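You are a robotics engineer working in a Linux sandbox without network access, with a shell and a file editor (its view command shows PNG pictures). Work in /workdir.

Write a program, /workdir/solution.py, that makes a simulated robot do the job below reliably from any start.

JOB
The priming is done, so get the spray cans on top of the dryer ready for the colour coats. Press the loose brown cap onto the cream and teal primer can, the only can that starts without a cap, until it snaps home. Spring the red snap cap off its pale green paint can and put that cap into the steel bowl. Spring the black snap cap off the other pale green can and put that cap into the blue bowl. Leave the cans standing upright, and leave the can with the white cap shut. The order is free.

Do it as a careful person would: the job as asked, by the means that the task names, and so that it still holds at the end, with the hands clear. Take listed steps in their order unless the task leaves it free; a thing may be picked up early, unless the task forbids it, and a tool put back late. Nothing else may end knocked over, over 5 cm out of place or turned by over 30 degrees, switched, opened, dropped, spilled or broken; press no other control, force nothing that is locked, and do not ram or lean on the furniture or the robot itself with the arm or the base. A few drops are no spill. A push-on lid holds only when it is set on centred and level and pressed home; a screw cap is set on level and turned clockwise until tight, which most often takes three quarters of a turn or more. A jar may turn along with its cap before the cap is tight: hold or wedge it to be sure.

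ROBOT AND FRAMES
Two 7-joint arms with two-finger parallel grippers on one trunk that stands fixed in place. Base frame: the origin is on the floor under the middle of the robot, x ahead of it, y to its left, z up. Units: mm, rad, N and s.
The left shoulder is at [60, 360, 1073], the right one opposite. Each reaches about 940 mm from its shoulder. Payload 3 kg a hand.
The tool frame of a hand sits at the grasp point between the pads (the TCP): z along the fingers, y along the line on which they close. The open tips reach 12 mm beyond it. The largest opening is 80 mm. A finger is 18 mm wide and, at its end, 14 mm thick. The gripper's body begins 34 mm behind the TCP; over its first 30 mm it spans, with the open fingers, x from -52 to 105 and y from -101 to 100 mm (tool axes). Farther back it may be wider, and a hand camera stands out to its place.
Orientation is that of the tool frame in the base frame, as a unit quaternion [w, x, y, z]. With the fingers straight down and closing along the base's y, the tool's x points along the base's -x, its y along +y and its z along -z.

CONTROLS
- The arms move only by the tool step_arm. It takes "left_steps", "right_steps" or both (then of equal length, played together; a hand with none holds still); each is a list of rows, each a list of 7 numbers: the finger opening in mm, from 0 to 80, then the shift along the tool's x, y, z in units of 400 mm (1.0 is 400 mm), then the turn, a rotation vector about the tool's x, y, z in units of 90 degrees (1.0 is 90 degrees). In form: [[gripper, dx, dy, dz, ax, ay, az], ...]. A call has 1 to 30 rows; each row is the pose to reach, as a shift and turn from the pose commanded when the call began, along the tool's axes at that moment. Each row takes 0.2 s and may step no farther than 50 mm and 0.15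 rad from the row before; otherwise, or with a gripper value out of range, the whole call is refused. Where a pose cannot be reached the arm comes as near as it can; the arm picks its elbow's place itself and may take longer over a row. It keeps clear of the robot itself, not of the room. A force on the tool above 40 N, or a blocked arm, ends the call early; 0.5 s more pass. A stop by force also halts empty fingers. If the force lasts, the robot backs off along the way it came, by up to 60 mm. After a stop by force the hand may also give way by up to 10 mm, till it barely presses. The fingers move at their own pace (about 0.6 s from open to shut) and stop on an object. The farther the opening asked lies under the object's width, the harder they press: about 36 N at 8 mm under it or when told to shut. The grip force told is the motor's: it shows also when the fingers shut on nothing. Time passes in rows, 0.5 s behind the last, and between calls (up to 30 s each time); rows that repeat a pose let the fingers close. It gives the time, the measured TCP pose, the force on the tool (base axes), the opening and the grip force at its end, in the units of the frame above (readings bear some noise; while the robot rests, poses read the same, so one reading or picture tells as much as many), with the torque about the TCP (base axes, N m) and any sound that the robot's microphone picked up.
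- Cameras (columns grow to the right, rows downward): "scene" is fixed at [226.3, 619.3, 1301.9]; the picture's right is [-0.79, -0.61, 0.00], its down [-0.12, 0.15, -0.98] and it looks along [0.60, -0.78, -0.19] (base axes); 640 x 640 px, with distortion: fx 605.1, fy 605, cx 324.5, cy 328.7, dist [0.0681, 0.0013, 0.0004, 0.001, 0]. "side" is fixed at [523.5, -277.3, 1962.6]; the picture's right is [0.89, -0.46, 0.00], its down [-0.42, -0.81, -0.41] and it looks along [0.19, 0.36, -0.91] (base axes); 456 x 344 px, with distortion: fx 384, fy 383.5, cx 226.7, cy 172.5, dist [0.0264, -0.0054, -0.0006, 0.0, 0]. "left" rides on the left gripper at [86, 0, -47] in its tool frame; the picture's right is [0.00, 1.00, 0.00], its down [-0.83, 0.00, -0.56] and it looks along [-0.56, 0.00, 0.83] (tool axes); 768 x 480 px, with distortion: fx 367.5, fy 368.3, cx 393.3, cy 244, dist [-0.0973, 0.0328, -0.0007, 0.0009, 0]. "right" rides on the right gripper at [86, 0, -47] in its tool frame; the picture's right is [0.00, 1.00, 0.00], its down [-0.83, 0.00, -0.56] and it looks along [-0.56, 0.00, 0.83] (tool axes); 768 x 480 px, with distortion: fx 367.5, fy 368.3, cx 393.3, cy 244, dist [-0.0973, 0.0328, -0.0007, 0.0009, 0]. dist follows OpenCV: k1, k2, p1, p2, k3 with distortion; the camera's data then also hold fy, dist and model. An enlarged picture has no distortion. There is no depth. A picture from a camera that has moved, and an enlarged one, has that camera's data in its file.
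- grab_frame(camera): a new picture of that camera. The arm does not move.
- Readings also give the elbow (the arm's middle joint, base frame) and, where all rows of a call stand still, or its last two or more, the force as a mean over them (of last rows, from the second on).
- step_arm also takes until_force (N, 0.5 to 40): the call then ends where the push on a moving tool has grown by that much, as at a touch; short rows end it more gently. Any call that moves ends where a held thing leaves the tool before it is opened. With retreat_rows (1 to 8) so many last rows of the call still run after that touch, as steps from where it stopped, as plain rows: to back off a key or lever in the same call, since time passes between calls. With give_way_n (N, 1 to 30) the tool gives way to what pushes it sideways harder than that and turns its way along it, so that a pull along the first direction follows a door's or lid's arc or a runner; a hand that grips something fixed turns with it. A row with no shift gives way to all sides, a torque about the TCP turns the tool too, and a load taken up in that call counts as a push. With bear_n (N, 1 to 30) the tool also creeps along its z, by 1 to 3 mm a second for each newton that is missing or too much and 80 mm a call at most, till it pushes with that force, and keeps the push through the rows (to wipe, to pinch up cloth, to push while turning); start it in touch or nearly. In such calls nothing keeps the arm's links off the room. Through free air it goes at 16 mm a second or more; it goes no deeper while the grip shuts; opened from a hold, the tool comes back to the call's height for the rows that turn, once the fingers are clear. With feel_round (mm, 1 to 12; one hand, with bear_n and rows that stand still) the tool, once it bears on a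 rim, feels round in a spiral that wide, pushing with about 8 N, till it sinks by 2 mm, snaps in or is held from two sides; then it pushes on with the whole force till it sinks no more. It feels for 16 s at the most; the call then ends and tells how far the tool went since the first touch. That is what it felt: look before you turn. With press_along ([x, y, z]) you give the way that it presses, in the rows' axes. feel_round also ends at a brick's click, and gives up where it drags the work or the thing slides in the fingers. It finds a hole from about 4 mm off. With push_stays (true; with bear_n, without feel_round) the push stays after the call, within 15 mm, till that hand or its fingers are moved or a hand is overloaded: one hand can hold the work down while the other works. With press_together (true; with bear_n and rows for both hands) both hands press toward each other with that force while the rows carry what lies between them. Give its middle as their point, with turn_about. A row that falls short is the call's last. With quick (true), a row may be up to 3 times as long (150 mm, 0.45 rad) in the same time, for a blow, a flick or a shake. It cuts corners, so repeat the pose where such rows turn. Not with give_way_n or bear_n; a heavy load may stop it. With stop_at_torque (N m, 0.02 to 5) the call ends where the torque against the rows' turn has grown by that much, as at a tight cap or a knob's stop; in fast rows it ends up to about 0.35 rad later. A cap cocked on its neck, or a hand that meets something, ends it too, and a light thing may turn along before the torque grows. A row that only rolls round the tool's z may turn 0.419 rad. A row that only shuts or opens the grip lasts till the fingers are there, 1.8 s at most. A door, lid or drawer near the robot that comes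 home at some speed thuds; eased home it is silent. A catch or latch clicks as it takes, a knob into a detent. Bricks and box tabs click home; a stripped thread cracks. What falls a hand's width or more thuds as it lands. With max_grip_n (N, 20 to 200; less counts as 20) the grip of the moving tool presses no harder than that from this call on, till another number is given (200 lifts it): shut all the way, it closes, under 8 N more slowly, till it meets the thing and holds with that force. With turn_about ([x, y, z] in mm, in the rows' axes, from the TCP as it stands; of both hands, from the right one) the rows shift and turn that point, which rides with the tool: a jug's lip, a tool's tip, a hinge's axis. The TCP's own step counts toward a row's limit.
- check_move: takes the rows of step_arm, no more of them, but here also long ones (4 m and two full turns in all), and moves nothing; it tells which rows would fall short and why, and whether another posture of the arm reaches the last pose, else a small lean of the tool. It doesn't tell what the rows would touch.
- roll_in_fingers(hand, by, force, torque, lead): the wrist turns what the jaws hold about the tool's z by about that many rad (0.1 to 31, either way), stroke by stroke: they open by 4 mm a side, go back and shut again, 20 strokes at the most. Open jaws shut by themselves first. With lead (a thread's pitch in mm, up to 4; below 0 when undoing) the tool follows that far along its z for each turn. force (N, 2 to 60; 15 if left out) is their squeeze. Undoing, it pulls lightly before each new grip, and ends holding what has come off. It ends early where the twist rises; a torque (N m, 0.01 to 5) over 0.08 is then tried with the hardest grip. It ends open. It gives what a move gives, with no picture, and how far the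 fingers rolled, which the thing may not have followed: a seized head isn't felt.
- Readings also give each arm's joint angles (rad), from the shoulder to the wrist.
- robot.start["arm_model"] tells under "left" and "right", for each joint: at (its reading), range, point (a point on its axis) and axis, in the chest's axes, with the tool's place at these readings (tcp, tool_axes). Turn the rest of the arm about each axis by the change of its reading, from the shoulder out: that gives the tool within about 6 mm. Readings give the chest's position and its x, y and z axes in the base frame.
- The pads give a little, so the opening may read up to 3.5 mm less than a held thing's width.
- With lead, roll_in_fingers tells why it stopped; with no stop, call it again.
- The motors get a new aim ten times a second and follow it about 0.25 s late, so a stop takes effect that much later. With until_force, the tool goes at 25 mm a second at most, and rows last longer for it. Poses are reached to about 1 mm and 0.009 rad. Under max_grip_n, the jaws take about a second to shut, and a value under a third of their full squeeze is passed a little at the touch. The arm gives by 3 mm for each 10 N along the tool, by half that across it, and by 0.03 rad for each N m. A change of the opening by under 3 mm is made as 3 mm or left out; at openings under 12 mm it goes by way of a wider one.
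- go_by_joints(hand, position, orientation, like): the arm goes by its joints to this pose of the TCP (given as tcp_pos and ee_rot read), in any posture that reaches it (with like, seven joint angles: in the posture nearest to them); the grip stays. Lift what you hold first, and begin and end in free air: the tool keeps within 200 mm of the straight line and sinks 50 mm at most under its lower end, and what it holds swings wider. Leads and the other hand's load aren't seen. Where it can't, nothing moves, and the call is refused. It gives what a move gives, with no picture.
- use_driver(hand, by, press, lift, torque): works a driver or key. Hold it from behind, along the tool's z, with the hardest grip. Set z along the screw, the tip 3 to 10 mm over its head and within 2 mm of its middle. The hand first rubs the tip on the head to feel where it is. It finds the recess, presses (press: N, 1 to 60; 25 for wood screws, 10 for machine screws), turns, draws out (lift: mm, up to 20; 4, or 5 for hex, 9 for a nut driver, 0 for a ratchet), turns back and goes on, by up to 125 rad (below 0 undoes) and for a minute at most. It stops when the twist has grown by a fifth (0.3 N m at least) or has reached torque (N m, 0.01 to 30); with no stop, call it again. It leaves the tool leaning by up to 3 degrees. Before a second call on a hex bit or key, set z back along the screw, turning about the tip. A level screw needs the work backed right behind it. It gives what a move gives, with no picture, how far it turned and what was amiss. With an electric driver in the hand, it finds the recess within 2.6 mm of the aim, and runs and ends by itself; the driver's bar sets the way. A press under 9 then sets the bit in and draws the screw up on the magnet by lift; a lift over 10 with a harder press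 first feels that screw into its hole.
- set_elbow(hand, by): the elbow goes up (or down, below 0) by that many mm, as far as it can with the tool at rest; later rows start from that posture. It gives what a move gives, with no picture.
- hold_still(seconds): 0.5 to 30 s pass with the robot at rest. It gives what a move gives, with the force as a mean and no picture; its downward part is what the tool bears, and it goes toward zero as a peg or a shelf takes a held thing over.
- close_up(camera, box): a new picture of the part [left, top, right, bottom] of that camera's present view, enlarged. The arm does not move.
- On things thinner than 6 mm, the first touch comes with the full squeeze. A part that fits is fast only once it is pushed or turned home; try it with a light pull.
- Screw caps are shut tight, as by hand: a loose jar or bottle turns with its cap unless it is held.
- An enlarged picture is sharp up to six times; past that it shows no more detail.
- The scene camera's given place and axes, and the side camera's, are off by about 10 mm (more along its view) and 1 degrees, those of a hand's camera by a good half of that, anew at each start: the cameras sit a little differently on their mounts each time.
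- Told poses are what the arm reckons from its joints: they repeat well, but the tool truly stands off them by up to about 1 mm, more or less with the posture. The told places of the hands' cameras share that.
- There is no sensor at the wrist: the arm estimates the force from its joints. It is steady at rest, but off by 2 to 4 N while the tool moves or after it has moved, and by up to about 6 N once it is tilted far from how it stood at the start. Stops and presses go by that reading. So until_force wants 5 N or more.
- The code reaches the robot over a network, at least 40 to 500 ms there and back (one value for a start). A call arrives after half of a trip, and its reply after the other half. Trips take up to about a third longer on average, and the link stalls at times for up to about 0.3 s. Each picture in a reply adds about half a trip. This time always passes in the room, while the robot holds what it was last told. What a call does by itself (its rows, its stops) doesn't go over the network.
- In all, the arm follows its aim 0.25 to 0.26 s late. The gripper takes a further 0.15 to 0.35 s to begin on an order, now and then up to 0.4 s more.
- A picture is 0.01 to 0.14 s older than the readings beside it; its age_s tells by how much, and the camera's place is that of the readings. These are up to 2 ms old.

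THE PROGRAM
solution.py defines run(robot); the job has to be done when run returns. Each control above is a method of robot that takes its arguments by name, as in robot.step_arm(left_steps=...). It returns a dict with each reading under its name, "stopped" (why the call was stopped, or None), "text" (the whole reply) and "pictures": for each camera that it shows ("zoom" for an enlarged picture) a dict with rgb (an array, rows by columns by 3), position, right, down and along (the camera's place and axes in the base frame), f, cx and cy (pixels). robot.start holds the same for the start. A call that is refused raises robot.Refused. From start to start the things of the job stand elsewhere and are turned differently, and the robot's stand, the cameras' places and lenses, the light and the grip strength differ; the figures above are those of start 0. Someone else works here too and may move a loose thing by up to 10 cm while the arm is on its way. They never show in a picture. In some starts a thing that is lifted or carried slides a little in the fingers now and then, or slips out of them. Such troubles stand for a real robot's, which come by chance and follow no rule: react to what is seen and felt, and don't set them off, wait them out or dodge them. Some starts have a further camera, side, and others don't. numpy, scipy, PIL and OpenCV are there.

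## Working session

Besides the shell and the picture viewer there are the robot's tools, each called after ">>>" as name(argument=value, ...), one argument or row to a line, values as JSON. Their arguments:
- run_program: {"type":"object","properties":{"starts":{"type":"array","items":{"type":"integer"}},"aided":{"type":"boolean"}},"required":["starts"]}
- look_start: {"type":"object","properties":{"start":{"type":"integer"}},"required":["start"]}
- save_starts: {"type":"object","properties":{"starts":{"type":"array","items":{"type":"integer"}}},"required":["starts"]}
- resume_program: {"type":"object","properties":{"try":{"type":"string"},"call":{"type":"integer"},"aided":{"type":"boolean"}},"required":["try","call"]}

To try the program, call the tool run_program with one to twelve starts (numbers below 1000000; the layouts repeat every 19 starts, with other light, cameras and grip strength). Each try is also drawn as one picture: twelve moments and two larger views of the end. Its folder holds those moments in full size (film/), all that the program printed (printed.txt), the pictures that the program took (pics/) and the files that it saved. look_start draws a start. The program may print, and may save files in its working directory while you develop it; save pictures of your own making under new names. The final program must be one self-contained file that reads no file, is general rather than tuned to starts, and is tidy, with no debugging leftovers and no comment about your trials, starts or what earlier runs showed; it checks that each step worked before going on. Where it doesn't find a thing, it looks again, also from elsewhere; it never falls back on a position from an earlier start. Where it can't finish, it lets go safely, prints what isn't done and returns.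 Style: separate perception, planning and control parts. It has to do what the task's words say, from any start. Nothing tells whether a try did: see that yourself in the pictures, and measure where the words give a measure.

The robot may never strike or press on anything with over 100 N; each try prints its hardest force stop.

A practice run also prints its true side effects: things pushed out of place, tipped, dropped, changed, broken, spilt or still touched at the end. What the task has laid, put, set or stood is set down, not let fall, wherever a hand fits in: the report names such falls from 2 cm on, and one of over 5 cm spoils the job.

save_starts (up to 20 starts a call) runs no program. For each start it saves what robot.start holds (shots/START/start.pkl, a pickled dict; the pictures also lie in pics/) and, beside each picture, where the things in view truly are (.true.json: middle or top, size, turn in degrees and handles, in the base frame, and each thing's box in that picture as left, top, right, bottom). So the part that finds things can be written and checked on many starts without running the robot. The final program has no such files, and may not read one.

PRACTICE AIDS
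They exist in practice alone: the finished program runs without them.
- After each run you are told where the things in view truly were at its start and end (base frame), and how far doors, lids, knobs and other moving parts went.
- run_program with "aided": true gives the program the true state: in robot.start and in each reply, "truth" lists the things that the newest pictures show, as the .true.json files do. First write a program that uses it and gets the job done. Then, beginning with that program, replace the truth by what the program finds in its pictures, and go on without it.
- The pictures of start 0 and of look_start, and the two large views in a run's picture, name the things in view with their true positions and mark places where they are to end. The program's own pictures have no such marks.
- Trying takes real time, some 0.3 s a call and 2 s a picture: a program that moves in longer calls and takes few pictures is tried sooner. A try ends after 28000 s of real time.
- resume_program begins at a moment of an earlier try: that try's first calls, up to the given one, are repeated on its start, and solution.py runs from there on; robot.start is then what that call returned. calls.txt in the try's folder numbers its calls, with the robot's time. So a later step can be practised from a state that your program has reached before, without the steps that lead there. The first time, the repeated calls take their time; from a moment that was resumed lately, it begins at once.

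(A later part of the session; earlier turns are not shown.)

View /workdir/runs/012_start5/film.png

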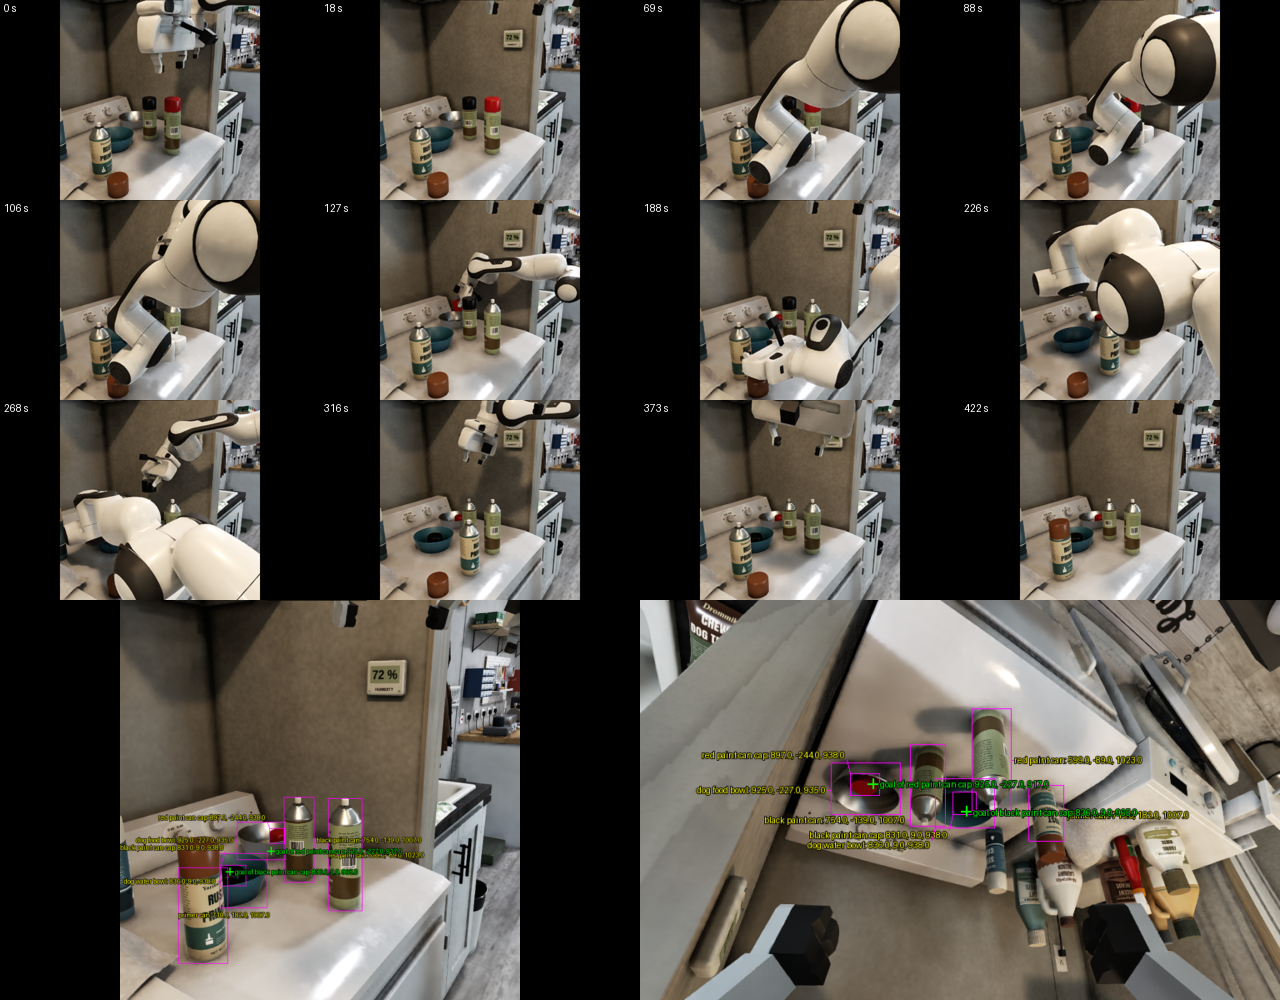

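>>> run_program(
  starts=[1,2,3,4,6,7,9,10,14,15,17,18],
  aided=true,
)

```text
start 1: the program ran to its end; ended at 753 s after 808 calls; force stops 0; side effects: none; picture: runs/013_start1/film.png
truly, at the start (base frame, mm): primer can middle [492.0, 110.0, 1007.0], turned 159.0 degrees; red paint can middle [496.0, -186.0, 1023.0], turned 120.0 degrees; red paint can cap middle [496.0, -186.0, 1116.0], turned 120.0 degrees; dog food bowl middle [708.0, -238.0, 935.0], turned 62.0 degrees; black paint can middle [531.0, -73.0, 1007.0], turned 24.0 degrees; black paint can cap middle [531.0, -73.0, 1084.0], turned 24.0 degrees; dog water bowl middle [892.0, 49.0, 938.0], turned -75.0 degrees; primer can cap middle [510.0, 210.0, 934.0], turned 0.0 degrees; fabric rinse bottle cap middle [485.0, 520.0, 1146.0], turned -48.0 degrees; seal conditioner can cap middle [840.0, 200.0, 1091.0], turned 0.0 degrees
truly, at the end (base frame, mm): primer can middle [492.0, 110.0, 1007.0], turned 159.0 degrees; red paint can middle [496.0, -186.0, 1023.0], turned 120.0 degrees; red paint can cap middle [496.0, -186.0, 1116.0], turned 120.0 degrees; dog food bowl middle [708.0, -238.0, 935.0], turned 62.0 degrees; black paint can middle [531.0, -73.0, 1007.0], turned 24.0 degrees; black paint can cap middle [531.0, -73.0, 1084.0], turned 24.0 degrees; dog water bowl middle [892.0, 49.0, 938.0], turned -75.0 degrees; fabric rinse bottle cap middle [485.0, 520.0, 1146.0], turned -48.0 degrees
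truly, parts that move: washer start button slides from 0 (shut) to 4 (open) mm: -0 at the start, -0 to -0 on the way, -0 at the end
  carry_out (50.0, 'red', 'right', 0.23, 26, {}, True)
trouble: the left hand could not get to the red can's side
   DEVIATED 111 0.45 [1.89, -1.12, -0.29, 1.95, -0.65, 2.04, 0.76]
  carry_out (120.0, 'red', 'right', 0.19, 26, {}, True)
trouble: the left hand could not get to the red can's side
   DEVIATED 188 0.48 [1.89, -1.12, -0.29, 1.95, -0.65, 2.04, 0.76]
  carry_out (192.0, 'red', 'right', 0.21, 26, {}, True)
trouble: the left hand could not get to the red can's side
   DEVIATED 264 0.46 [1.88, -1.12, -0.29, 1.94, -0.64, 2.04, 0.75]
  carry_out (260.9, 'red', 'right', 0.21, 26, {}, True)
trouble: the left hand could not get to the red can's side
   DEVIATED 338 0.46 [1.88, -1.12, -0.29, 1.94, -0.64, 2.04, 0.75]
  carry_out (326.5, 'red', 'right', 0.21, 26, {}, True)
trouble: the left hand could not get to the red can's side
   DEVIATED 414 1.04 [1.88, -1.12, -0.29, 1.94, -0.64, 2.04, 0.75]
  carry_out (396.4, 'red', 'right', 0.22, 26, {}, True)
trouble: the left hand could not get to the red can's side
  carry_out (463.8, 'red', 'right', 0.22, 26, {}, True)
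trouble: the left hand could not get to the red can's side
  carry_out (534.0, 'red', 'right', 0.22, 26, {}, True)
   REFUSED go_by_joints go_by_joints was refused: it found no way there; nothing moved
   REFUSED go_by_joints go_by_joints was refused: it found no way there; nothing moved
trouble: the left hand could not get to the red can's side
   DEVIATED 649 1.06 [1.89, -1.12, -0.29, 1.94, -0.64, 2.05, 0.76]
  carry_out (613.1, 'red', 'right', 0.2, 26, {}, True)
trouble: the left hand could not get to the red can's side
   DEVIATED 725 1.05 [1.89, -1.12, -0.29, 1.94, -0.64, 2.05, 0.76]
  carry_out (684.5, 'red', 'right', 0.2, 26, {}, True)
trouble: the left hand could not get to the red can's side
   DEVIATED 800 1.05 [1.89, -1.12, -0.29, 1.94, -0.64, 2.05, 0.76]
not done: ['red', 'black', 'primer']

start 2: the program ran to its end; ended at 360 s after 211 calls; force stops 0; side effects: none; picture: runs/013_start2/film.png
truly, at the start (base frame, mm): primer can middle [642.0, 85.0, 1007.0], turned 84.0 degrees; red paint can middle [490.0, -436.0, 1023.0], turned -18.0 degrees; red paint can cap middle [490.0, -436.0, 1116.0], turned -18.0 degrees; dog food bowl middle [886.0, -256.0, 935.0], turned 89.0 degrees; black paint can middle [587.0, -32.0, 1007.0], turned 74.0 degrees; black paint can cap middle [587.0, -32.0, 1084.0], turned 74.0 degrees; dog water bowl middle [730.0, -70.0, 938.0], turned 0.0 degrees; primer can cap middle [510.0, 110.0, 934.0], turned 0.0 degrees; seal conditioner can cap middle [840.0, 100.0, 1091.0], turned 0.0 degrees; white pressing cloth middle [636.0, 298.0, 995.0], its own corners [[605.0, 139.0, 937.0], [702.0, 289.0, 970.0], [715.0, 444.0, 971.0], [494.0, 366.0, 971.0]], 51% lying open
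truly, at the end (base frame, mm): primer can middle [642.0, 85.0, 1007.0], turned 84.0 degrees; red paint can middle [479.0, -400.0, 1023.0], turned -18.0 degrees; red paint can cap middle [881.0, -257.0, 938.0], turned 45.0 degrees; dog food bowl middle [886.0, -256.0, 935.0], turned 89.0 degrees; black paint can middle [587.0, -32.0, 1007.0], turned 73.0 degrees; black paint can cap middle [731.0, -70.0, 938.0], turned 84.0 degrees; dog water bowl middle [730.0, -70.0, 938.0], turned 0.0 degrees; fabric rinse bottle cap middle [485.0, 420.0, 1146.0], turned -48.0 degrees
truly, parts that move: dryer door turns from 0 (shut) to 130 (open) degrees: 0 at the start, 0 to 0 on the way, 0 at the end; washer start button slides from 0 (shut) to 4 (open) mm: -0 at the start, -0 to -0 on the way, -0 at the end; dryer timer turns from 0 (shut) to 150 (open) degrees: 0 at the start, 0 to 0 on the way, 0 at the end; dryer heat dial turns from 0 (shut) to 100 (open) degrees: 50 at the start, 50 to 50 on the way, 50 at the end; dryer start button slides from 0 (shut) to 4 (open) mm: -0 at the start, -0 to -0 on the way, -0 at the end; washer power button slides from 0 (shut) to 4 (open) mm: -0 at the start, -0 to -0 on the way, -0 at the end
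   REFUSED go_by_joints go_by_joints was refused: it found no way there; nothing moved
  carry_out (48.0, 'black', 'right', 0.17, 23, {}, True)
    63 right ['heard: pop']
  carry_out (143.0, 'red', 'right', -0.27, 15, {'red': array([ 478., -400.])}, True)
  move_can (143.0, 'red', array([ 490., -436.]), array([ 478., -400.]))
    101 right ['stopped in row 6 (right hand): the force on the tool changed by as much as was asked; the ']
   DEVIATED 107 0.48 [1.67, -1.12, -0.41, 2.01, -0.57, 2.03, 0.18]
    135 right ['heard: pop']
   DEVIATED 169 0.63 [1.77, -1.12, -0.27, 1.74, -0.66, 2.34, 0.56]
  carry_out (304.0, 'primer', 'left', 0.22, 30, {}, True)
    200 left ['heard: snap']
not done: []

start 3: the program ran to its end; ended at 349 s after 217 calls; force stops 0; side effects: none; picture: runs/013_start3/film.png
truly, at the start (base frame, mm): primer can middle [805.0, 171.0, 1007.0], turned 105.0 degrees; red paint can middle [695.0, -256.0, 1023.0], turned 94.0 degrees; red paint can cap middle [695.0, -256.0, 1116.0], turned 94.0 degrees; dog food bowl middle [935.0, -233.0, 935.0], turned 52.0 degrees; black paint can middle [692.0, -70.0, 1007.0], turned 63.0 degrees; black paint can cap middle [692.0, -70.0, 1084.0], turned 63.0 degrees; dog water bowl middle [880.0, 30.0, 938.0], turned 0.0 degrees; fabric rinse bottle cap middle [635.0, 520.0, 1146.0], turned -48.0 degrees; stain spray trigger middle [751.0, 550.0, 1150.0], turned to -0.0 degrees (shut 0.0, open 20.0); fabric rinse bottle middle [635.0, 520.0, 1069.0], turned -48.0 degrees; primer can cap middle [660.0, 210.0, 934.0], turned 0.0 degrees; stain spray middle [740.0, 520.0, 1083.0], turned -110.0 degrees; white pressing cloth middle [786.0, 398.0, 995.0], its own corners [[755.0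, 239.0, 937.0], [852.0, 389.0, 970.0], [865.0, 544.0, 971.0], [644.0, 466.0, 971.0]], 51% lying open; bleach jug middle [909.0, 379.0, 1090.0], turned -55.0 degrees; laundry detergent jug middle [705.0, 644.0, 1114.0], turned -48.0 degrees; seal conditioner can cap middle [990.0, 200.0, 1091.0], turned 0.0 degrees
truly, at the end (base frame, mm): primer can middle [805.0, 171.0, 1007.0], turned 104.0 degrees; red paint can middle [694.0, -256.0, 1023.0], turned 94.0 degrees; red paint can cap middle [924.0, -235.0, 938.0], turned 152.0 degrees; dog food bowl middle [935.0, -233.0, 935.0], turned 52.0 degrees; black paint can middle [691.0, -71.0, 1007.0], turned 63.0 degrees; black paint can cap middle [908.0, 14.0, 938.0], turned -95.0 degrees; dog water bowl middle [880.0, 30.0, 938.0], turned 0.0 degrees
truly, parts that move: stain spray trigger turns from 0 (shut) to 20 (open) degrees: -0 at the start, -0 to -0 on the way, -0 at the end; dryer door turns from 0 (shut) to 130 (open) degrees: 0 at the start, 0 to 0 on the way, 0 at the end; dryer heat dial turns from 0 (shut) to 100 (open) degrees: 50 at the start, 50 to 50 on the way, 50 at the end; dryer start button slides from 0 (shut) to 4 (open) mm: -0 at the start, -0 to -0 on the way, -0 at the end; dryer timer turns from 0 (shut) to 150 (open) degrees: 0 at the start, 0 to 0 on the way, 0 at the end; washer start button slides from 0 (shut) to 4 (open) mm: -0 at the start, -0 to -0 on the way, -0 at the end; washer power button slides from 0 (shut) to 4 (open) mm: -0 at the start, -0 to -0 on the way, -0 at the end
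  carry_out (29.0, 'red', 'right', -0.47, 10, {'red': array([ 647., -280.])}, True)
  move_can (29.0, 'red', array([ 695., -256.]), array([ 647., -280.]))
    72 right ['heard: pop']
  move_can (164.8, 'red', array([ 647., -280.]), array([ 695., -256.]))
  carry_out (202.5, 'black', 'left', -0.13, 7, {}, True)
    148 left ['heard: pop']
  carry_out (298.9, 'primer', 'left', 0.3, 29, {}, True)
    207 left ['heard: snap']
not done: []

start 4: the program ran to its end; ended at 457 s after 216 calls; force stops 0; side effects: none; picture: runs/013_start4/film.png
truly, at the start (base frame, mm): primer can middle [760.0, 250.0, 1007.0], turned 0.0 degrees; red paint can middle [616.0, -29.0, 1023.0], turned 148.0 degrees; red paint can cap middle [616.0, -29.0, 1116.0], turned 148.0 degrees; dog food bowl middle [778.0, -214.0, 935.0], turned -10.0 degrees; black paint can middle [711.0, 81.0, 1007.0], turned -121.0 degrees; black paint can cap middle [711.0, 81.0, 1084.0], turned -121.0 degrees; dog water bowl middle [882.0, 90.0, 938.0], turned -157.0 degrees; fabric rinse bottle cap middle [585.0, 570.0, 1146.0], turned -48.0 degrees; primer can cap middle [610.0, 260.0, 934.0], turned 0.0 degrees; stain spray trigger middle [701.0, 600.0, 1150.0], turned to -0.0 degrees (shut 0.0, open 20.0); fabric rinse bottle middle [585.0, 570.0, 1069.0], turned -48.0 degrees; stain spray middle [690.0, 570.0, 1083.0], turned -110.0 degrees; white pressing cloth middle [736.0, 448.0, 995.0], its own corners [[705.0, 289.0, 937.0], [802.0, 439.0, 970.0], [815.0, 594.0, 971.0], [594.0, 516.0, 971.0]], 51% lying open
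truly, at the end (base frame, mm): primer can middle [760.0, 250.0, 1007.0], turned -1.0 degrees; red paint can middle [616.0, -29.0, 1023.0], turned 148.0 degrees; red paint can cap middle [778.0, -214.0, 938.0], turned 155.0 degrees; dog food bowl middle [778.0, -214.0, 935.0], turned -10.0 degrees; black paint can middle [711.0, 80.0, 1007.0], turned -118.0 degrees; black paint can cap middle [882.0, 89.0, 938.0], turned 54.0 degrees; dog water bowl middle [882.0, 90.0, 938.0], turned -156.0 degrees
truly, parts that move: stain spray trigger turns from 0 (shut) to 20 (open) degrees: -0 at the start, -0 to -0 on the way, -0 at the end; washer start button slides from 0 (shut) to 4 (open) mm: -0 at the start, -0 to -0 on the way, -0 at the end; dryer door turns from 0 (shut) to 130 (open) degrees: 0 at the start, 0 to 0 on the way, 0 at the end; dryer start button slides from 0 (shut) to 4 (open) mm: -0 at the start, -0 to -0 on the way, -0 at the end; dryer heat dial turns from 0 (shut) to 100 (open) degrees: 50 at the start, 50 to 50 on the way, 50 at the end; dryer timer turns from 0 (shut) to 150 (open) degrees: 0 at the start, 0 to 0 on the way, 0 at the end; washer power button slides from 0 (shut) to 4 (open) mm: -0 at the start, -0 to -0 on the way, -0 at the end
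  carry_out (38.8, 'red', 'right', 0.14, 25, {}, True)
    47 right ['heard: pop']
    71 right ['stopped in row 9 (right hand): the force on the tool changed by as much as was asked; the ']
  carry_out (162.6, 'black', 'left', 0.43, 7, {'black': array([627., 141.])}, True)
  move_can (162.6, 'black', array([711.,  81.]), array([627., 141.]))
    92 right ['stopped in row 4 (right hand): the force on the tool changed by as much as was asked; the ']
    124 left ['heard: pop']
SLID black [-4.9  0.  10.8] [-1.8  0.4 11.5] 1 305.5
  move_can (338.5, 'black', array([627., 140.]), array([710.9,  80.9]))
  carry_out (389.2, 'primer', 'left', 0.26, 29, {}, True)
    207 left ['heard: snap']
not done: []

start 6: the program ran to its end; ended at 329 s after 192 calls; force stops 0; side effects: none; picture: runs/013_start6/film.png
truly, at the start (base frame, mm): primer can middle [679.0, 146.0, 1007.0], turned -73.0 degrees; red paint can middle [648.0, -109.0, 1023.0], turned -162.0 degrees; red paint can cap middle [648.0, -109.0, 1116.0], turned -162.0 degrees; dog food bowl middle [862.0, -200.0, 935.0], turned -88.0 degrees; black paint can middle [577.0, 72.0, 1007.0], turned 133.0 degrees; black paint can cap middle [577.0, 72.0, 1084.0], turned 133.0 degrees; dog water bowl middle [923.0, 35.0, 938.0], turned 83.0 degrees; fabric rinse bottle cap middle [535.0, 520.0, 1146.0], turned -48.0 degrees; stain spray trigger middle [651.0, 550.0, 1150.0], turned to -0.0 degrees (shut 0.0, open 20.0); fabric rinse bottle middle [535.0, 520.0, 1069.0], turned -48.0 degrees; primer can cap middle [560.0, 210.0, 934.0], turned 0.0 degrees; stain spray middle [640.0, 520.0, 1083.0], turned -110.0 degrees; white pressing cloth middle [686.0, 398.0, 995.0], its own corners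 [[655.0, 239.0, 937.0], [752.0, 389.0, 970.0], [765.0, 544.0, 971.0], [544.0, 466.0, 971.0]], 51% lying open; laundry detergent jug cap middle [600.0, 650.0, 1239.0], turned -48.0 degrees; bleach jug middle [809.0, 379.0, 1090.0], turned -55.0 degrees; laundry detergent jug middle [605.0, 644.0, 1114.0], turned -48.0 degrees
truly, at the end (base frame, mm): primer can middle [679.0, 146.0, 1007.0], turned -73.0 degrees; red paint can middle [647.0, -122.0, 1023.0], turned -162.0 degrees; red paint can cap middle [858.0, -206.0, 938.0], turned 80.0 degrees; dog food bowl middle [862.0, -200.0, 935.0], turned -88.0 degrees; black paint can middle [577.0, 72.0, 1007.0], turned 133.0 degrees; black paint can cap middle [900.0, 34.0, 938.0], turned -37.0 degrees; dog water bowl middle [920.0, 36.0, 938.0], turned 84.0 degrees
truly, parts that move: stain spray trigger turns from 0 (shut) to 20 (open) degrees: -0 at the start, -0 to -0 on the way, -0 at the end; dryer door turns from 0 (shut) to 130 (open) degrees: 0 at the start, 0 to 0 on the way, 0 at the end; dryer timer turns from 0 (shut) to 150 (open) degrees: 0 at the start, 0 to 0 on the way, 0 at the end; dryer heat dial turns from 0 (shut) to 100 (open) degrees: 50 at the start, 50 to 50 on the way, 50 at the end; dryer start button slides from 0 (shut) to 4 (open) mm: -0 at the start, -0 to -0 on the way, -0 at the end; washer start button slides from 0 (shut) to 4 (open) mm: -0 at the start, -0 to -0 on the way, -0 at the end; washer power button slides from 0 (shut) to 4 (open) mm: -0 at the start, -0 to -0 on the way, -0 at the end
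   DEVIATED 2 0.52 [1.26, -1.07, -0.32, 1.95, -0.45, 1.89, 0.24]
  carry_out (31.9, 'red', 'right', -0.26, 21, {}, True)
    52 right ['heard: pop']
  carry_out (129.8, 'black', 'left', -0.65, -21, {'red': array([ 647., -122.])}, True)
  move_can (129.8, 'red', array([ 647., -110.]), array([ 647., -122.]))
   DEVIATED 99 0.67 [1.16, -0.91, -0.25, 1.97, -0.33, 1.74, 0.27]
    124 left ['heard: pop']
   DEVIATED 139 0.53 [1.26, -1.07, -0.32, 1.96, -0.45, 1.88, 0.24]
   DEVIATED 156 0.67 [1.16, -0.91, -0.25, 1.97, -0.33, 1.74, 0.27]
  carry_out (279.4, 'primer', 'left', -0.08, 28, {}, True)
    184 left ['heard: snap']
   DEVIATED 190 0.57 [1.16, -0.91, -0.25, 1.97, -0.33, 1.74, 0.27]
not done: []

start 7: the program ran to its end; ended at 386 s after 214 calls; force stops 0; side effects: none; picture: runs/013_start7/film.png
truly, at the start (base frame, mm): primer can middle [841.0, 220.0, 1007.0], turned -73.0 degrees; red paint can middle [668.0, -1.0, 1023.0], turned -92.0 degrees; red paint can cap middle [668.0, -1.0, 1116.0], turned -92.0 degrees; dog food bowl middle [940.0, -159.0, 935.0], turned -81.0 degrees; black paint can middle [701.0, 149.0, 1007.0], turned -55.0 degrees; black paint can cap middle [701.0, 149.0, 1084.0], turned -55.0 degrees; dog water bowl middle [861.0, 70.0, 938.0], turned 5.0 degrees; fabric rinse bottle cap middle [635.0, 570.0, 1146.0], turned -48.0 degrees; stain spray trigger middle [751.0, 600.0, 1150.0], turned to -0.0 degrees (shut 0.0, open 20.0); fabric rinse bottle middle [635.0, 570.0, 1069.0], turned -48.0 degrees; laundry detergent jug cap middle [700.0, 700.0, 1239.0], turned -48.0 degrees
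truly, at the end (base frame, mm): primer can middle [841.0, 220.0, 1007.0], turned -72.0 degrees; red paint can middle [667.0, -2.0, 1023.0], turned -92.0 degrees; red paint can cap middle [928.0, -163.0, 938.0], turned -144.0 degrees; dog food bowl middle [940.0, -159.0, 935.0], turned -81.0 degrees; black paint can middle [701.0, 149.0, 1007.0], turned -55.0 degrees; black paint can cap middle [849.0, 64.0, 938.0], turned 114.0 degrees; dog water bowl middle [861.0, 70.0, 938.0], turned 5.0 degrees
truly, parts that move: stain spray trigger turns from 0 (shut) to 20 (open) degrees: -0 at the start, -0 to -0 on the way, -0 at the end; dryer door turns from 0 (shut) to 130 (open) degrees: 0 at the start, 0 to 0 on the way, 0 at the end; dryer heat dial turns from 0 (shut) to 100 (open) degrees: 50 at the start, 50 to 50 on the way, 50 at the end; dryer start button slides from 0 (shut) to 4 (open) mm: -0 at the start, -0 to -0 on the way, -0 at the end; dryer timer turns from 0 (shut) to 150 (open) degrees: 0 at the start, 0 to 0 on the way, 0 at the end; washer start button slides from 0 (shut) to 4 (open) mm: -0 at the start, -0 to -0 on the way, -0 at the end; washer power button slides from 0 (shut) to 4 (open) mm: -0 at the start, -0 to -0 on the way, -0 at the end
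  carry_out (32.0, 'red', 'right', -0.58, 15, {}, True)
    47 right ['heard: pop']
  carry_out (127.9, 'black', 'left', -0.51, 0, {'red': array([740., -85.])}, True)
  move_can (127.9, 'red', array([668.,  -1.]), array([740., -85.]))
    121 left ['heard: pop']
    144 left ['stopped in row 10 (left hand): the force on the tool changed by as much as was asked; the ']
  move_can (279.3, 'red', array([740., -85.]), array([668.1,  -1.2]))
  carry_out (319.6, 'primer', 'left', 0.25, 22, {}, True)
    204 left ['heard: snap']
not done: []

start 9: the program ran to its end; ended at 313 s after 170 calls; force stops 0; side effects: none; picture: runs/013_start9/film.png
truly, at the start (base frame, mm): primer can middle [634.0, 127.0, 1007.0], turned -36.0 degrees; red paint can middle [631.0, -261.0, 1023.0], turned -136.0 degrees; red paint can cap middle [631.0, -261.0, 1116.0], turned -136.0 degrees; dog food bowl middle [830.0, -143.0, 935.0], turned -138.0 degrees; black paint can middle [636.0, 10.0, 1007.0], turned 152.0 degrees; black paint can cap middle [636.0, 10.0, 1084.0], turned 152.0 degrees; dog water bowl middle [896.0, 103.0, 938.0], turned -88.0 degrees; fabric rinse bottle cap middle [585.0, 570.0, 1146.0], turned -48.0 degrees
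truly, at the end (base frame, mm): primer can middle [634.0, 127.0, 1007.0], turned -36.0 degrees; red paint can middle [632.0, -260.0, 1023.0], turned -136.0 degrees; red paint can cap middle [827.0, -147.0, 938.0], turned -32.0 degrees; dog food bowl middle [830.0, -143.0, 935.0], turned -138.0 degrees; black paint can middle [636.0, 10.0, 1007.0], turned 153.0 degrees; black paint can cap middle [884.0, 106.0, 938.0], turned -104.0 degrees; dog water bowl middle [896.0, 103.0, 938.0], turned -88.0 degrees; primer can cap middle [634.0, 127.0, 1084.0], turned 4.0 degrees
truly, parts that move: dryer heat dial turns from 0 (shut) to 100 (open) degrees: 50 at the start, 50 to 50 on the way, 50 at the end; dryer timer turns from 0 (shut) to 150 (open) degrees: 0 at the start, 0 to 0 on the way, 0 at the end; washer power button slides from 0 (shut) to 4 (open) mm: -0 at the start, -0 to -0 on the way, -0 at the end; dryer start button slides from 0 (shut) to 4 (open) mm: -0 at the start, -0 to -0 on the way, -0 at the end; dryer door turns from 0 (shut) to 130 (open) degrees: 0 at the start, 0 to 0 on the way, 0 at the end; washer start button slides from 0 (shut) to 4 (open) mm: -0 at the start, -0 to -0 on the way, -0 at the end
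  carry_out (34.6, 'red', 'right', -0.48, 16, {}, True)
    52 right ['heard: pop']
  carry_out (147.3, 'black', 'left', -0.41, 14, {}, True)
   DEVIATED 82 0.49 [0.31, -0.7, -0.05, 2.09, 0.75, 1.37, -0.18]
   REFUSED go_by_joints go_by_joints was refused: it found no way there; nothing moved
    108 left ['heard: pop']
  carry_out (259.1, 'primer', 'left', 0.26, 29, {}, True)
    161 left ['heard: snap']
not done: []

start 10: the program ran to its end; ended at 309 s after 187 calls; force stops 0; side effects: none; picture: runs/013_start10/film.png
truly, at the start (base frame, mm): primer can middle [700.0, 179.0, 1007.0], turned 24.0 degrees; red paint can middle [504.0, -229.0, 1023.0], turned -176.0 degrees; red paint can cap middle [504.0, -229.0, 1116.0], turned -176.0 degrees; dog food bowl middle [705.0, -221.0, 935.0], turned 147.0 degrees; black paint can middle [537.0, 85.0, 1007.0], turned -130.0 degrees; black paint can cap middle [537.0, 85.0, 1084.0], turned -130.0 degrees; dog water bowl middle [881.0, 53.0, 938.0], turned 176.0 degrees; fabric rinse bottle cap middle [485.0, 520.0, 1146.0], turned -48.0 degrees; stain spray trigger middle [601.0, 550.0, 1150.0], turned to -0.0 degrees (shut 0.0, open 20.0); white pressing cloth middle [636.0, 398.0, 995.0], its own corners [[605.0, 239.0, 937.0], [702.0, 389.0, 970.0], [715.0, 544.0, 971.0], [494.0, 466.0, 971.0]], 51% lying open; primer can cap middle [510.0, 210.0, 934.0], turned 0.0 degrees; stain spray middle [590.0, 520.0, 1083.0], turned -110.0 degrees; bleach jug middle [759.0, 379.0, 1090.0], turned -55.0 degrees; fabric rinse bottle middle [485.0, 520.0, 1069.0], turned -48.0 degrees; seal conditioner can cap middle [840.0, 200.0, 1091.0], turned 0.0 degrees; laundry detergent jug middle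 [555.0, 644.0, 1114.0], turned -48.0 degrees
truly, at the end (base frame, mm): primer can middle [700.0, 179.0, 1007.0], turned 24.0 degrees; red paint can middle [504.0, -228.0, 1023.0], turned -176.0 degrees; red paint can cap middle [705.0, -222.0, 938.0], turned -89.0 degrees; dog food bowl middle [705.0, -221.0, 935.0], turned 147.0 degrees; black paint can middle [536.0, 85.0, 1007.0], turned -130.0 degrees; black paint can cap middle [863.0, 44.0, 938.0], turned 87.0 degrees; dog water bowl middle [881.0, 53.0, 938.0], turned 176.0 degrees; fabric rinse bottle cap middle [485.0, 520.0, 1146.0], turned -48.0 degrees
truly, parts that move: stain spray trigger turns from 0 (shut) to 20 (open) degrees: -0 at the start, -0 to -0 on the way, -0 at the end; washer start button slides from 0 (shut) to 4 (open) mm: -0 at the start, -0 to -0 on the way, -0 at the end; dryer door turns from 0 (shut) to 130 (open) degrees: 0 at the start, 0 to 0 on the way, 0 at the end; dryer heat dial turns from 0 (shut) to 100 (open) degrees: 50 at the start, 50 to 50 on the way, 50 at the end; dryer start button slides from 0 (shut) to 4 (open) mm: -0 at the start, -0 to -0 on the way, -0 at the end; dryer timer turns from 0 (shut) to 150 (open) degrees: 0 at the start, 0 to 0 on the way, 0 at the end; washer power button slides from 0 (shut) to 4 (open) mm: -0 at the start, -0 to -0 on the way, -0 at the end
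   DEVIATED 4 0.46 [1.89, -1.11, -0.29, 1.93, -0.64, 2.05, 0.75]
   DEVIATED 14 0.39 [0.08, 0.02, 0.37, 1.28, -0.01, 1.81, -0.04]
   DEVIATED 21 1.04 [1.88, -1.11, -0.29, 1.94, -0.64, 2.04, 0.75]
   DEVIATED 34 0.92 [1.78, -1.21, -0.26, 1.9, -0.64, 2.16, 0.62]
  carry_out (45.5, 'red', 'right', 0.18, 26, {}, True)
    57 right ['heard: pop']
   DEVIATED 66 0.33 [0.97, -0.0, 0.18, 2.15, -1.86, 1.2, -0.53]
    80 right ['stopped in row 10 (right hand): the force on the tool changed by as much as was asked; the']
  carry_out (150.6, 'black', 'right', -0.62, 7, {}, True)
   REFUSED go_by_joints go_by_joints was refused: it found no way there; nothing moved
    117 right ['heard: pop']
  carry_out (252.2, 'primer', 'left', 0.28, 27, {}, True)
    175 left ['heard: snap']
not done: []

start 14: the program ran to its end; ended at 263 s after 159 calls; force stops 0; side effects: none; picture: runs/013_start14/film.png
truly, at the start (base frame, mm): primer can middle [776.0, 234.0, 1007.0], turned -72.0 degrees; red paint can middle [579.0, -10.0, 1023.0], turned -37.0 degrees; red paint can cap middle [579.0, -10.0, 1116.0], turned -37.0 degrees; dog food bowl middle [761.0, -156.0, 935.0], turned -57.0 degrees; black paint can middle [587.0, 135.0, 1007.0], turned 136.0 degrees; black paint can cap middle [587.0, 135.0, 1084.0], turned 136.0 degrees; dog water bowl middle [743.0, 76.0, 938.0], turned -3.0 degrees; fabric rinse bottle cap middle [535.0, 570.0, 1146.0], turned -48.0 degrees; primer can cap middle [560.0, 260.0, 934.0], turned 0.0 degrees; stain spray trigger middle [651.0, 600.0, 1150.0], turned to -0.0 degrees (shut 0.0, open 20.0); fabric rinse bottle middle [535.0, 570.0, 1069.0], turned -48.0 degrees; white pressing cloth middle [686.0, 448.0, 995.0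], its own corners [[655.0, 289.0, 937.0], [752.0, 439.0, 970.0], [765.0, 594.0, 971.0], [544.0, 516.0, 971.0]], 51% lying open; stain spray middle [640.0, 570.0, 1083.0], turned -110.0 degrees
truly, at the end (base frame, mm): primer can middle [776.0, 234.0, 1007.0], turned -72.0 degrees; red paint can middle [579.0, -10.0, 1023.0], turned -37.0 degrees; red paint can cap middle [762.0, -158.0, 938.0], turned -9.0 degrees; dog food bowl middle [761.0, -156.0, 935.0], turned -57.0 degrees; black paint can middle [587.0, 134.0, 1007.0], turned 136.0 degrees; black paint can cap middle [743.0, 76.0, 938.0], turned 161.0 degrees; dog water bowl middle [743.0, 76.0, 938.0], turned -3.0 degrees
truly, parts that move: stain spray trigger turns from 0 (shut) to 20 (open) degrees: -0 at the start, -0 to -0 on the way, -0 at the end; dryer door turns from 0 (shut) to 130 (open) degrees: 0 at the start, 0 to 0 on the way, 0 at the end; dryer heat dial turns from 0 (shut) to 100 (open) degrees: 50 at the start, 50 to 50 on the way, 50 at the end; dryer start button slides from 0 (shut) to 4 (open) mm: -0 at the start, -0 to -0 on the way, -0 at the end; dryer timer turns from 0 (shut) to 150 (open) degrees: 0 at the start, 0 to 0 on the way, 0 at the end; washer start button slides from 0 (shut) to 4 (open) mm: -0 at the start, -0 to -0 on the way, -0 at the end; washer power button slides from 0 (shut) to 4 (open) mm: -0 at the start, -0 to -0 on the way, -0 at the end
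   DEVIATED 4 0.47 [1.16, -0.96, -0.28, 1.96, -0.35, 1.78, 0.23]
  carry_out (33.5, 'red', 'right', 0.11, 25, {}, True)
    49 right ['heard: pop']
   DEVIATED 58 0.94 [1.23, -1.01, -0.3, 1.97, -0.4, 1.82, 0.26]
    67 right ['stopped in row 9 (right hand): the force on the tool changed by as much as was asked; the ']
   DEVIATED 74 0.5 [1.24, -1.0, -0.29, 1.97, -0.4, 1.8, 0.29]
  carry_out (123.1, 'black', 'left', 0.15, 23, {}, True)
    99 left ['heard: pop']
   DEVIATED 108 1.0 [1.24, -1.0, -0.29, 1.97, -0.4, 1.8, 0.29]
   DEVIATED 122 0.48 [1.23, -1.01, -0.3, 1.97, -0.4, 1.82, 0.26]
  carry_out (209.3, 'primer', 'left', 0.27, 27, {}, True)
    149 left ['heard: snap']
not done: []

start 15: the program ran to its end; ended at 275 s after 167 calls; force stops 0; side effects: none; picture: runs/013_start15/film.png
truly, at the start (base frame, mm): primer can middle [897.0, 192.0, 1007.0], turned -28.0 degrees; red paint can middle [669.0, -262.0, 1023.0], turned -97.0 degrees; red paint can cap middle [669.0, -262.0, 1116.0], turned -97.0 degrees; dog food bowl middle [853.0, -220.0, 935.0], turned 175.0 degrees; black paint can middle [636.0, 34.0, 1007.0], turned -12.0 degrees; black paint can cap middle [636.0, 34.0, 1084.0], turned -12.0 degrees; dog water bowl middle [814.0, -6.0, 938.0], turned -93.0 degrees; fabric rinse bottle cap middle [635.0, 520.0, 1146.0], turned -48.0 degrees
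truly, at the end (base frame, mm): primer can middle [897.0, 192.0, 1007.0], turned -28.0 degrees; red paint can middle [669.0, -262.0, 1023.0], turned -97.0 degrees; red paint can cap middle [853.0, -220.0, 938.0], turned -113.0 degrees; dog food bowl middle [853.0, -220.0, 935.0], turned 175.0 degrees; black paint can middle [636.0, 34.0, 1007.0], turned -12.0 degrees; black paint can cap middle [811.0, -16.0, 938.0], turned -17.0 degrees; dog water bowl middle [814.0, -6.0, 938.0], turned -93.0 degrees
truly, parts that move: dryer door turns from 0 (shut) to 130 (open) degrees: 0 at the start, 0 to 0 on the way, 0 at the end; dryer heat dial turns from 0 (shut) to 100 (open) degrees: 50 at the start, 50 to 50 on the way, 50 at the end; dryer start button slides from 0 (shut) to 4 (open) mm: -0 at the start, -0 to -0 on the way, -0 at the end; dryer timer turns from 0 (shut) to 150 (open) degrees: 0 at the start, 0 to 0 on the way, 0 at the end; washer start button slides from 0 (shut) to 4 (open) mm: -0 at the start, -0 to -0 on the way, -0 at the end; washer power button slides from 0 (shut) to 4 (open) mm: -0 at the start, -0 to -0 on the way, -0 at the end
  carry_out (32.2, 'red', 'right', 0.41, 23, {}, True)
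    50 right ['heard: pop']
  carry_out (131.7, 'black', 'right', -0.32, 18, {}, True)
    104 right ['heard: pop']
    124 right ['stopped in row 10 (right hand): the force on the tool changed by as much as was asked; the']
  carry_out (222.2, 'primer', 'left', 0.76, 27, {}, True)
    158 left ['heard: snap']
not done: []

start 17: the program ran to its end; ended at 303 s after 183 calls; force stops 0; side effects: none; picture: runs/013_start17/film.png
truly, at the start (base frame, mm): primer can middle [772.0, 131.0, 1007.0], turned 14.0 degrees; red paint can middle [624.0, -316.0, 1023.0], turned 104.0 degrees; red paint can cap middle [624.0, -316.0, 1116.0], turned 104.0 degrees; dog food bowl middle [816.0, -289.0, 935.0], turned -59.0 degrees; black paint can middle [561.0, 11.0, 1007.0], turned -127.0 degrees; black paint can cap middle [561.0, 11.0, 1084.0], turned -127.0 degrees; dog water bowl middle [862.0, -17.0, 938.0], turned -174.0 degrees; fabric rinse bottle cap middle [535.0, 470.0, 1146.0], turned -48.0 degrees; bleach jug middle [809.0, 329.0, 1090.0], turned -55.0 degrees; white pressing cloth middle [686.0, 348.0, 995.0], its own corners [[655.0, 189.0, 937.0], [752.0, 339.0, 970.0], [765.0, 494.0, 971.0], [544.0, 416.0, 971.0]], 51% lying open; stain spray middle [640.0, 470.0, 1083.0], turned -110.0 degrees; primer can cap middle [560.0, 160.0, 934.0], turned 0.0 degrees; seal conditioner can cap middle [890.0, 150.0, 1091.0], turned 0.0 degrees; fabric rinse bottle middle [535.0, 470.0, 1069.0], turned -48.0 degrees; softener bottle middle [935.0, 335.0, 1105.0], turned -60.0 degrees; seal conditioner can middle [890.0, 150.0, 1010.0], turned 0.0 degrees
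truly, at the end (base frame, mm): primer can middle [772.0, 131.0, 1007.0], turned 14.0 degrees; red paint can middle [624.0, -316.0, 1023.0], turned 104.0 degrees; red paint can cap middle [816.0, -290.0, 938.0], turned 57.0 degrees; dog food bowl middle [816.0, -289.0, 935.0], turned -58.0 degrees; black paint can middle [561.0, 11.0, 1007.0], turned -127.0 degrees; black paint can cap middle [854.0, -20.0, 938.0], turned 55.0 degrees; dog water bowl middle [862.0, -17.0, 938.0], turned -174.0 degrees
truly, parts that move: dryer door turns from 0 (shut) to 130 (open) degrees: 0 at the start, 0 to 0 on the way, 0 at the end; dryer start button slides from 0 (shut) to 4 (open) mm: -0 at the start, -0 to -0 on the way, -0 at the end; dryer heat dial turns from 0 (shut) to 100 (open) degrees: 50 at the start, 50 to 50 on the way, 50 at the end; washer start button slides from 0 (shut) to 4 (open) mm: -0 at the start, -0 to -0 on the way, -0 at the end; washer power button slides from 0 (shut) to 4 (open) mm: -0 at the start, -0 to -0 on the way, -0 at the end; dryer timer turns from 0 (shut) to 150 (open) degrees: 0 at the start, 0 to 0 on the way, 0 at the end
   DEVIATED 3 0.58 [1.32, -1.16, -0.35, 1.93, -0.53, 1.97, 0.22]
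  carry_out (37.5, 'red', 'right', 0.15, 25, {}, True)
    56 right ['heard: pop']
  carry_out (151.5, 'black', 'right', -0.38, 16, {}, True)
    117 right ['heard: pop']
  carry_out (249.4, 'primer', 'left', 0.25, 29, {}, True)
    173 left ['heard: snap']
not done: []

start 18: the program ran to its end; ended at 968 s after 580 calls; force stops 0; side effects: none; picture: runs/013_start18/film.png
truly, at the start (base frame, mm): primer can middle [693.0, 132.0, 1007.0], turned -7.0 degrees; red paint can middle [664.0, -287.0, 1023.0], turned 108.0 degrees; red paint can cap middle [664.0, -287.0, 1116.0], turned 108.0 degrees; dog food bowl middle [846.0, -223.0, 935.0], turned -112.0 degrees; black paint can middle [738.0, 28.0, 1007.0], turned 178.0 degrees; black paint can cap middle [738.0, 28.0, 1084.0], turned 178.0 degrees; dog water bowl middle [880.0, 80.0, 938.0], turned 0.0 degrees; primer can cap middle [660.0, 260.0, 934.0], turned 0.0 degrees
truly, at the end (base frame, mm): primer can middle [670.0, 121.0, 1007.0], turned -7.0 degrees; red paint can middle [665.0, -286.0, 1023.0], turned 108.0 degrees; red paint can cap middle [835.0, -211.0, 938.0], turned 169.0 degrees; dog food bowl middle [846.0, -223.0, 935.0], turned -112.0 degrees; black paint can middle [731.0, 31.0, 1007.0], turned -178.0 degrees; black paint can cap middle [731.0, 31.0, 1086.0], turned -173.0 degrees; dog water bowl middle [880.0, 80.0, 938.0], turned 0.0 degrees
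truly, parts that move: dryer door turns from 0 (shut) to 130 (open) degrees: 0 at the start, 0 to 0 on the way, 0 at the end; dryer heat dial turns from 0 (shut) to 100 (open) degrees: 50 at the start, 50 to 50 on the way, 50 at the end; dryer start button slides from 0 (shut) to 4 (open) mm: -0 at the start, -0 to -0 on the way, -0 at the end; dryer timer turns from 0 (shut) to 150 (open) degrees: 0 at the start, 0 to 0 on the way, 0 at the end; washer start button slides from 0 (shut) to 4 (open) mm: -0 at the start, -0 to -0 on the way, -0 at the end
  carry_out (32.0, 'red', 'right', -0.65, 14, {}, True)
    50 right ['heard: pop']
SLID red [ 7.1  0.  10.9] [11.2  0.8 19.5] 22 128.5
  carry_out (152.8, 'black', 'left', -0.55, 5, {'primer': array([669., 120.])}, True)
  move_can (152.8, 'primer', array([693., 132.]), array([669., 120.]))
    137 left ['heard: pop']
    138 left ['stopped in row 4 (left hand): the held thing left the tool; the commanded pose is now the ']
trouble: the black can's cap slipped out of the left hand
  carry_out (258.6, 'black', 'left', -0.57, 11, {}, True)
trouble: the black cap did not come off
  carry_out (346.8, 'black', 'left', -0.57, 11, {}, True)
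trouble: the black cap did not come off
  carry_out (437.0, 'black', 'left', -0.57, 11, {}, True)
trouble: the black cap did not come off
  carry_out (525.7, 'black', 'left', -0.57, 11, {}, True)
trouble: the black cap did not come off
  carry_out (614.9, 'black', 'left', -0.57, 11, {}, True)
trouble: the black cap did not come off
  carry_out (703.7, 'black', 'left', -0.57, 11, {}, True)
trouble: the black cap did not come off
  carry_out (791.9, 'black', 'left', -0.57, 11, {}, True)
trouble: the black cap did not come off
  carry_out (879.4, 'black', 'left', -0.57, 11, {}, True)
trouble: the black cap did not come off
not done: ['black', 'primer']
```

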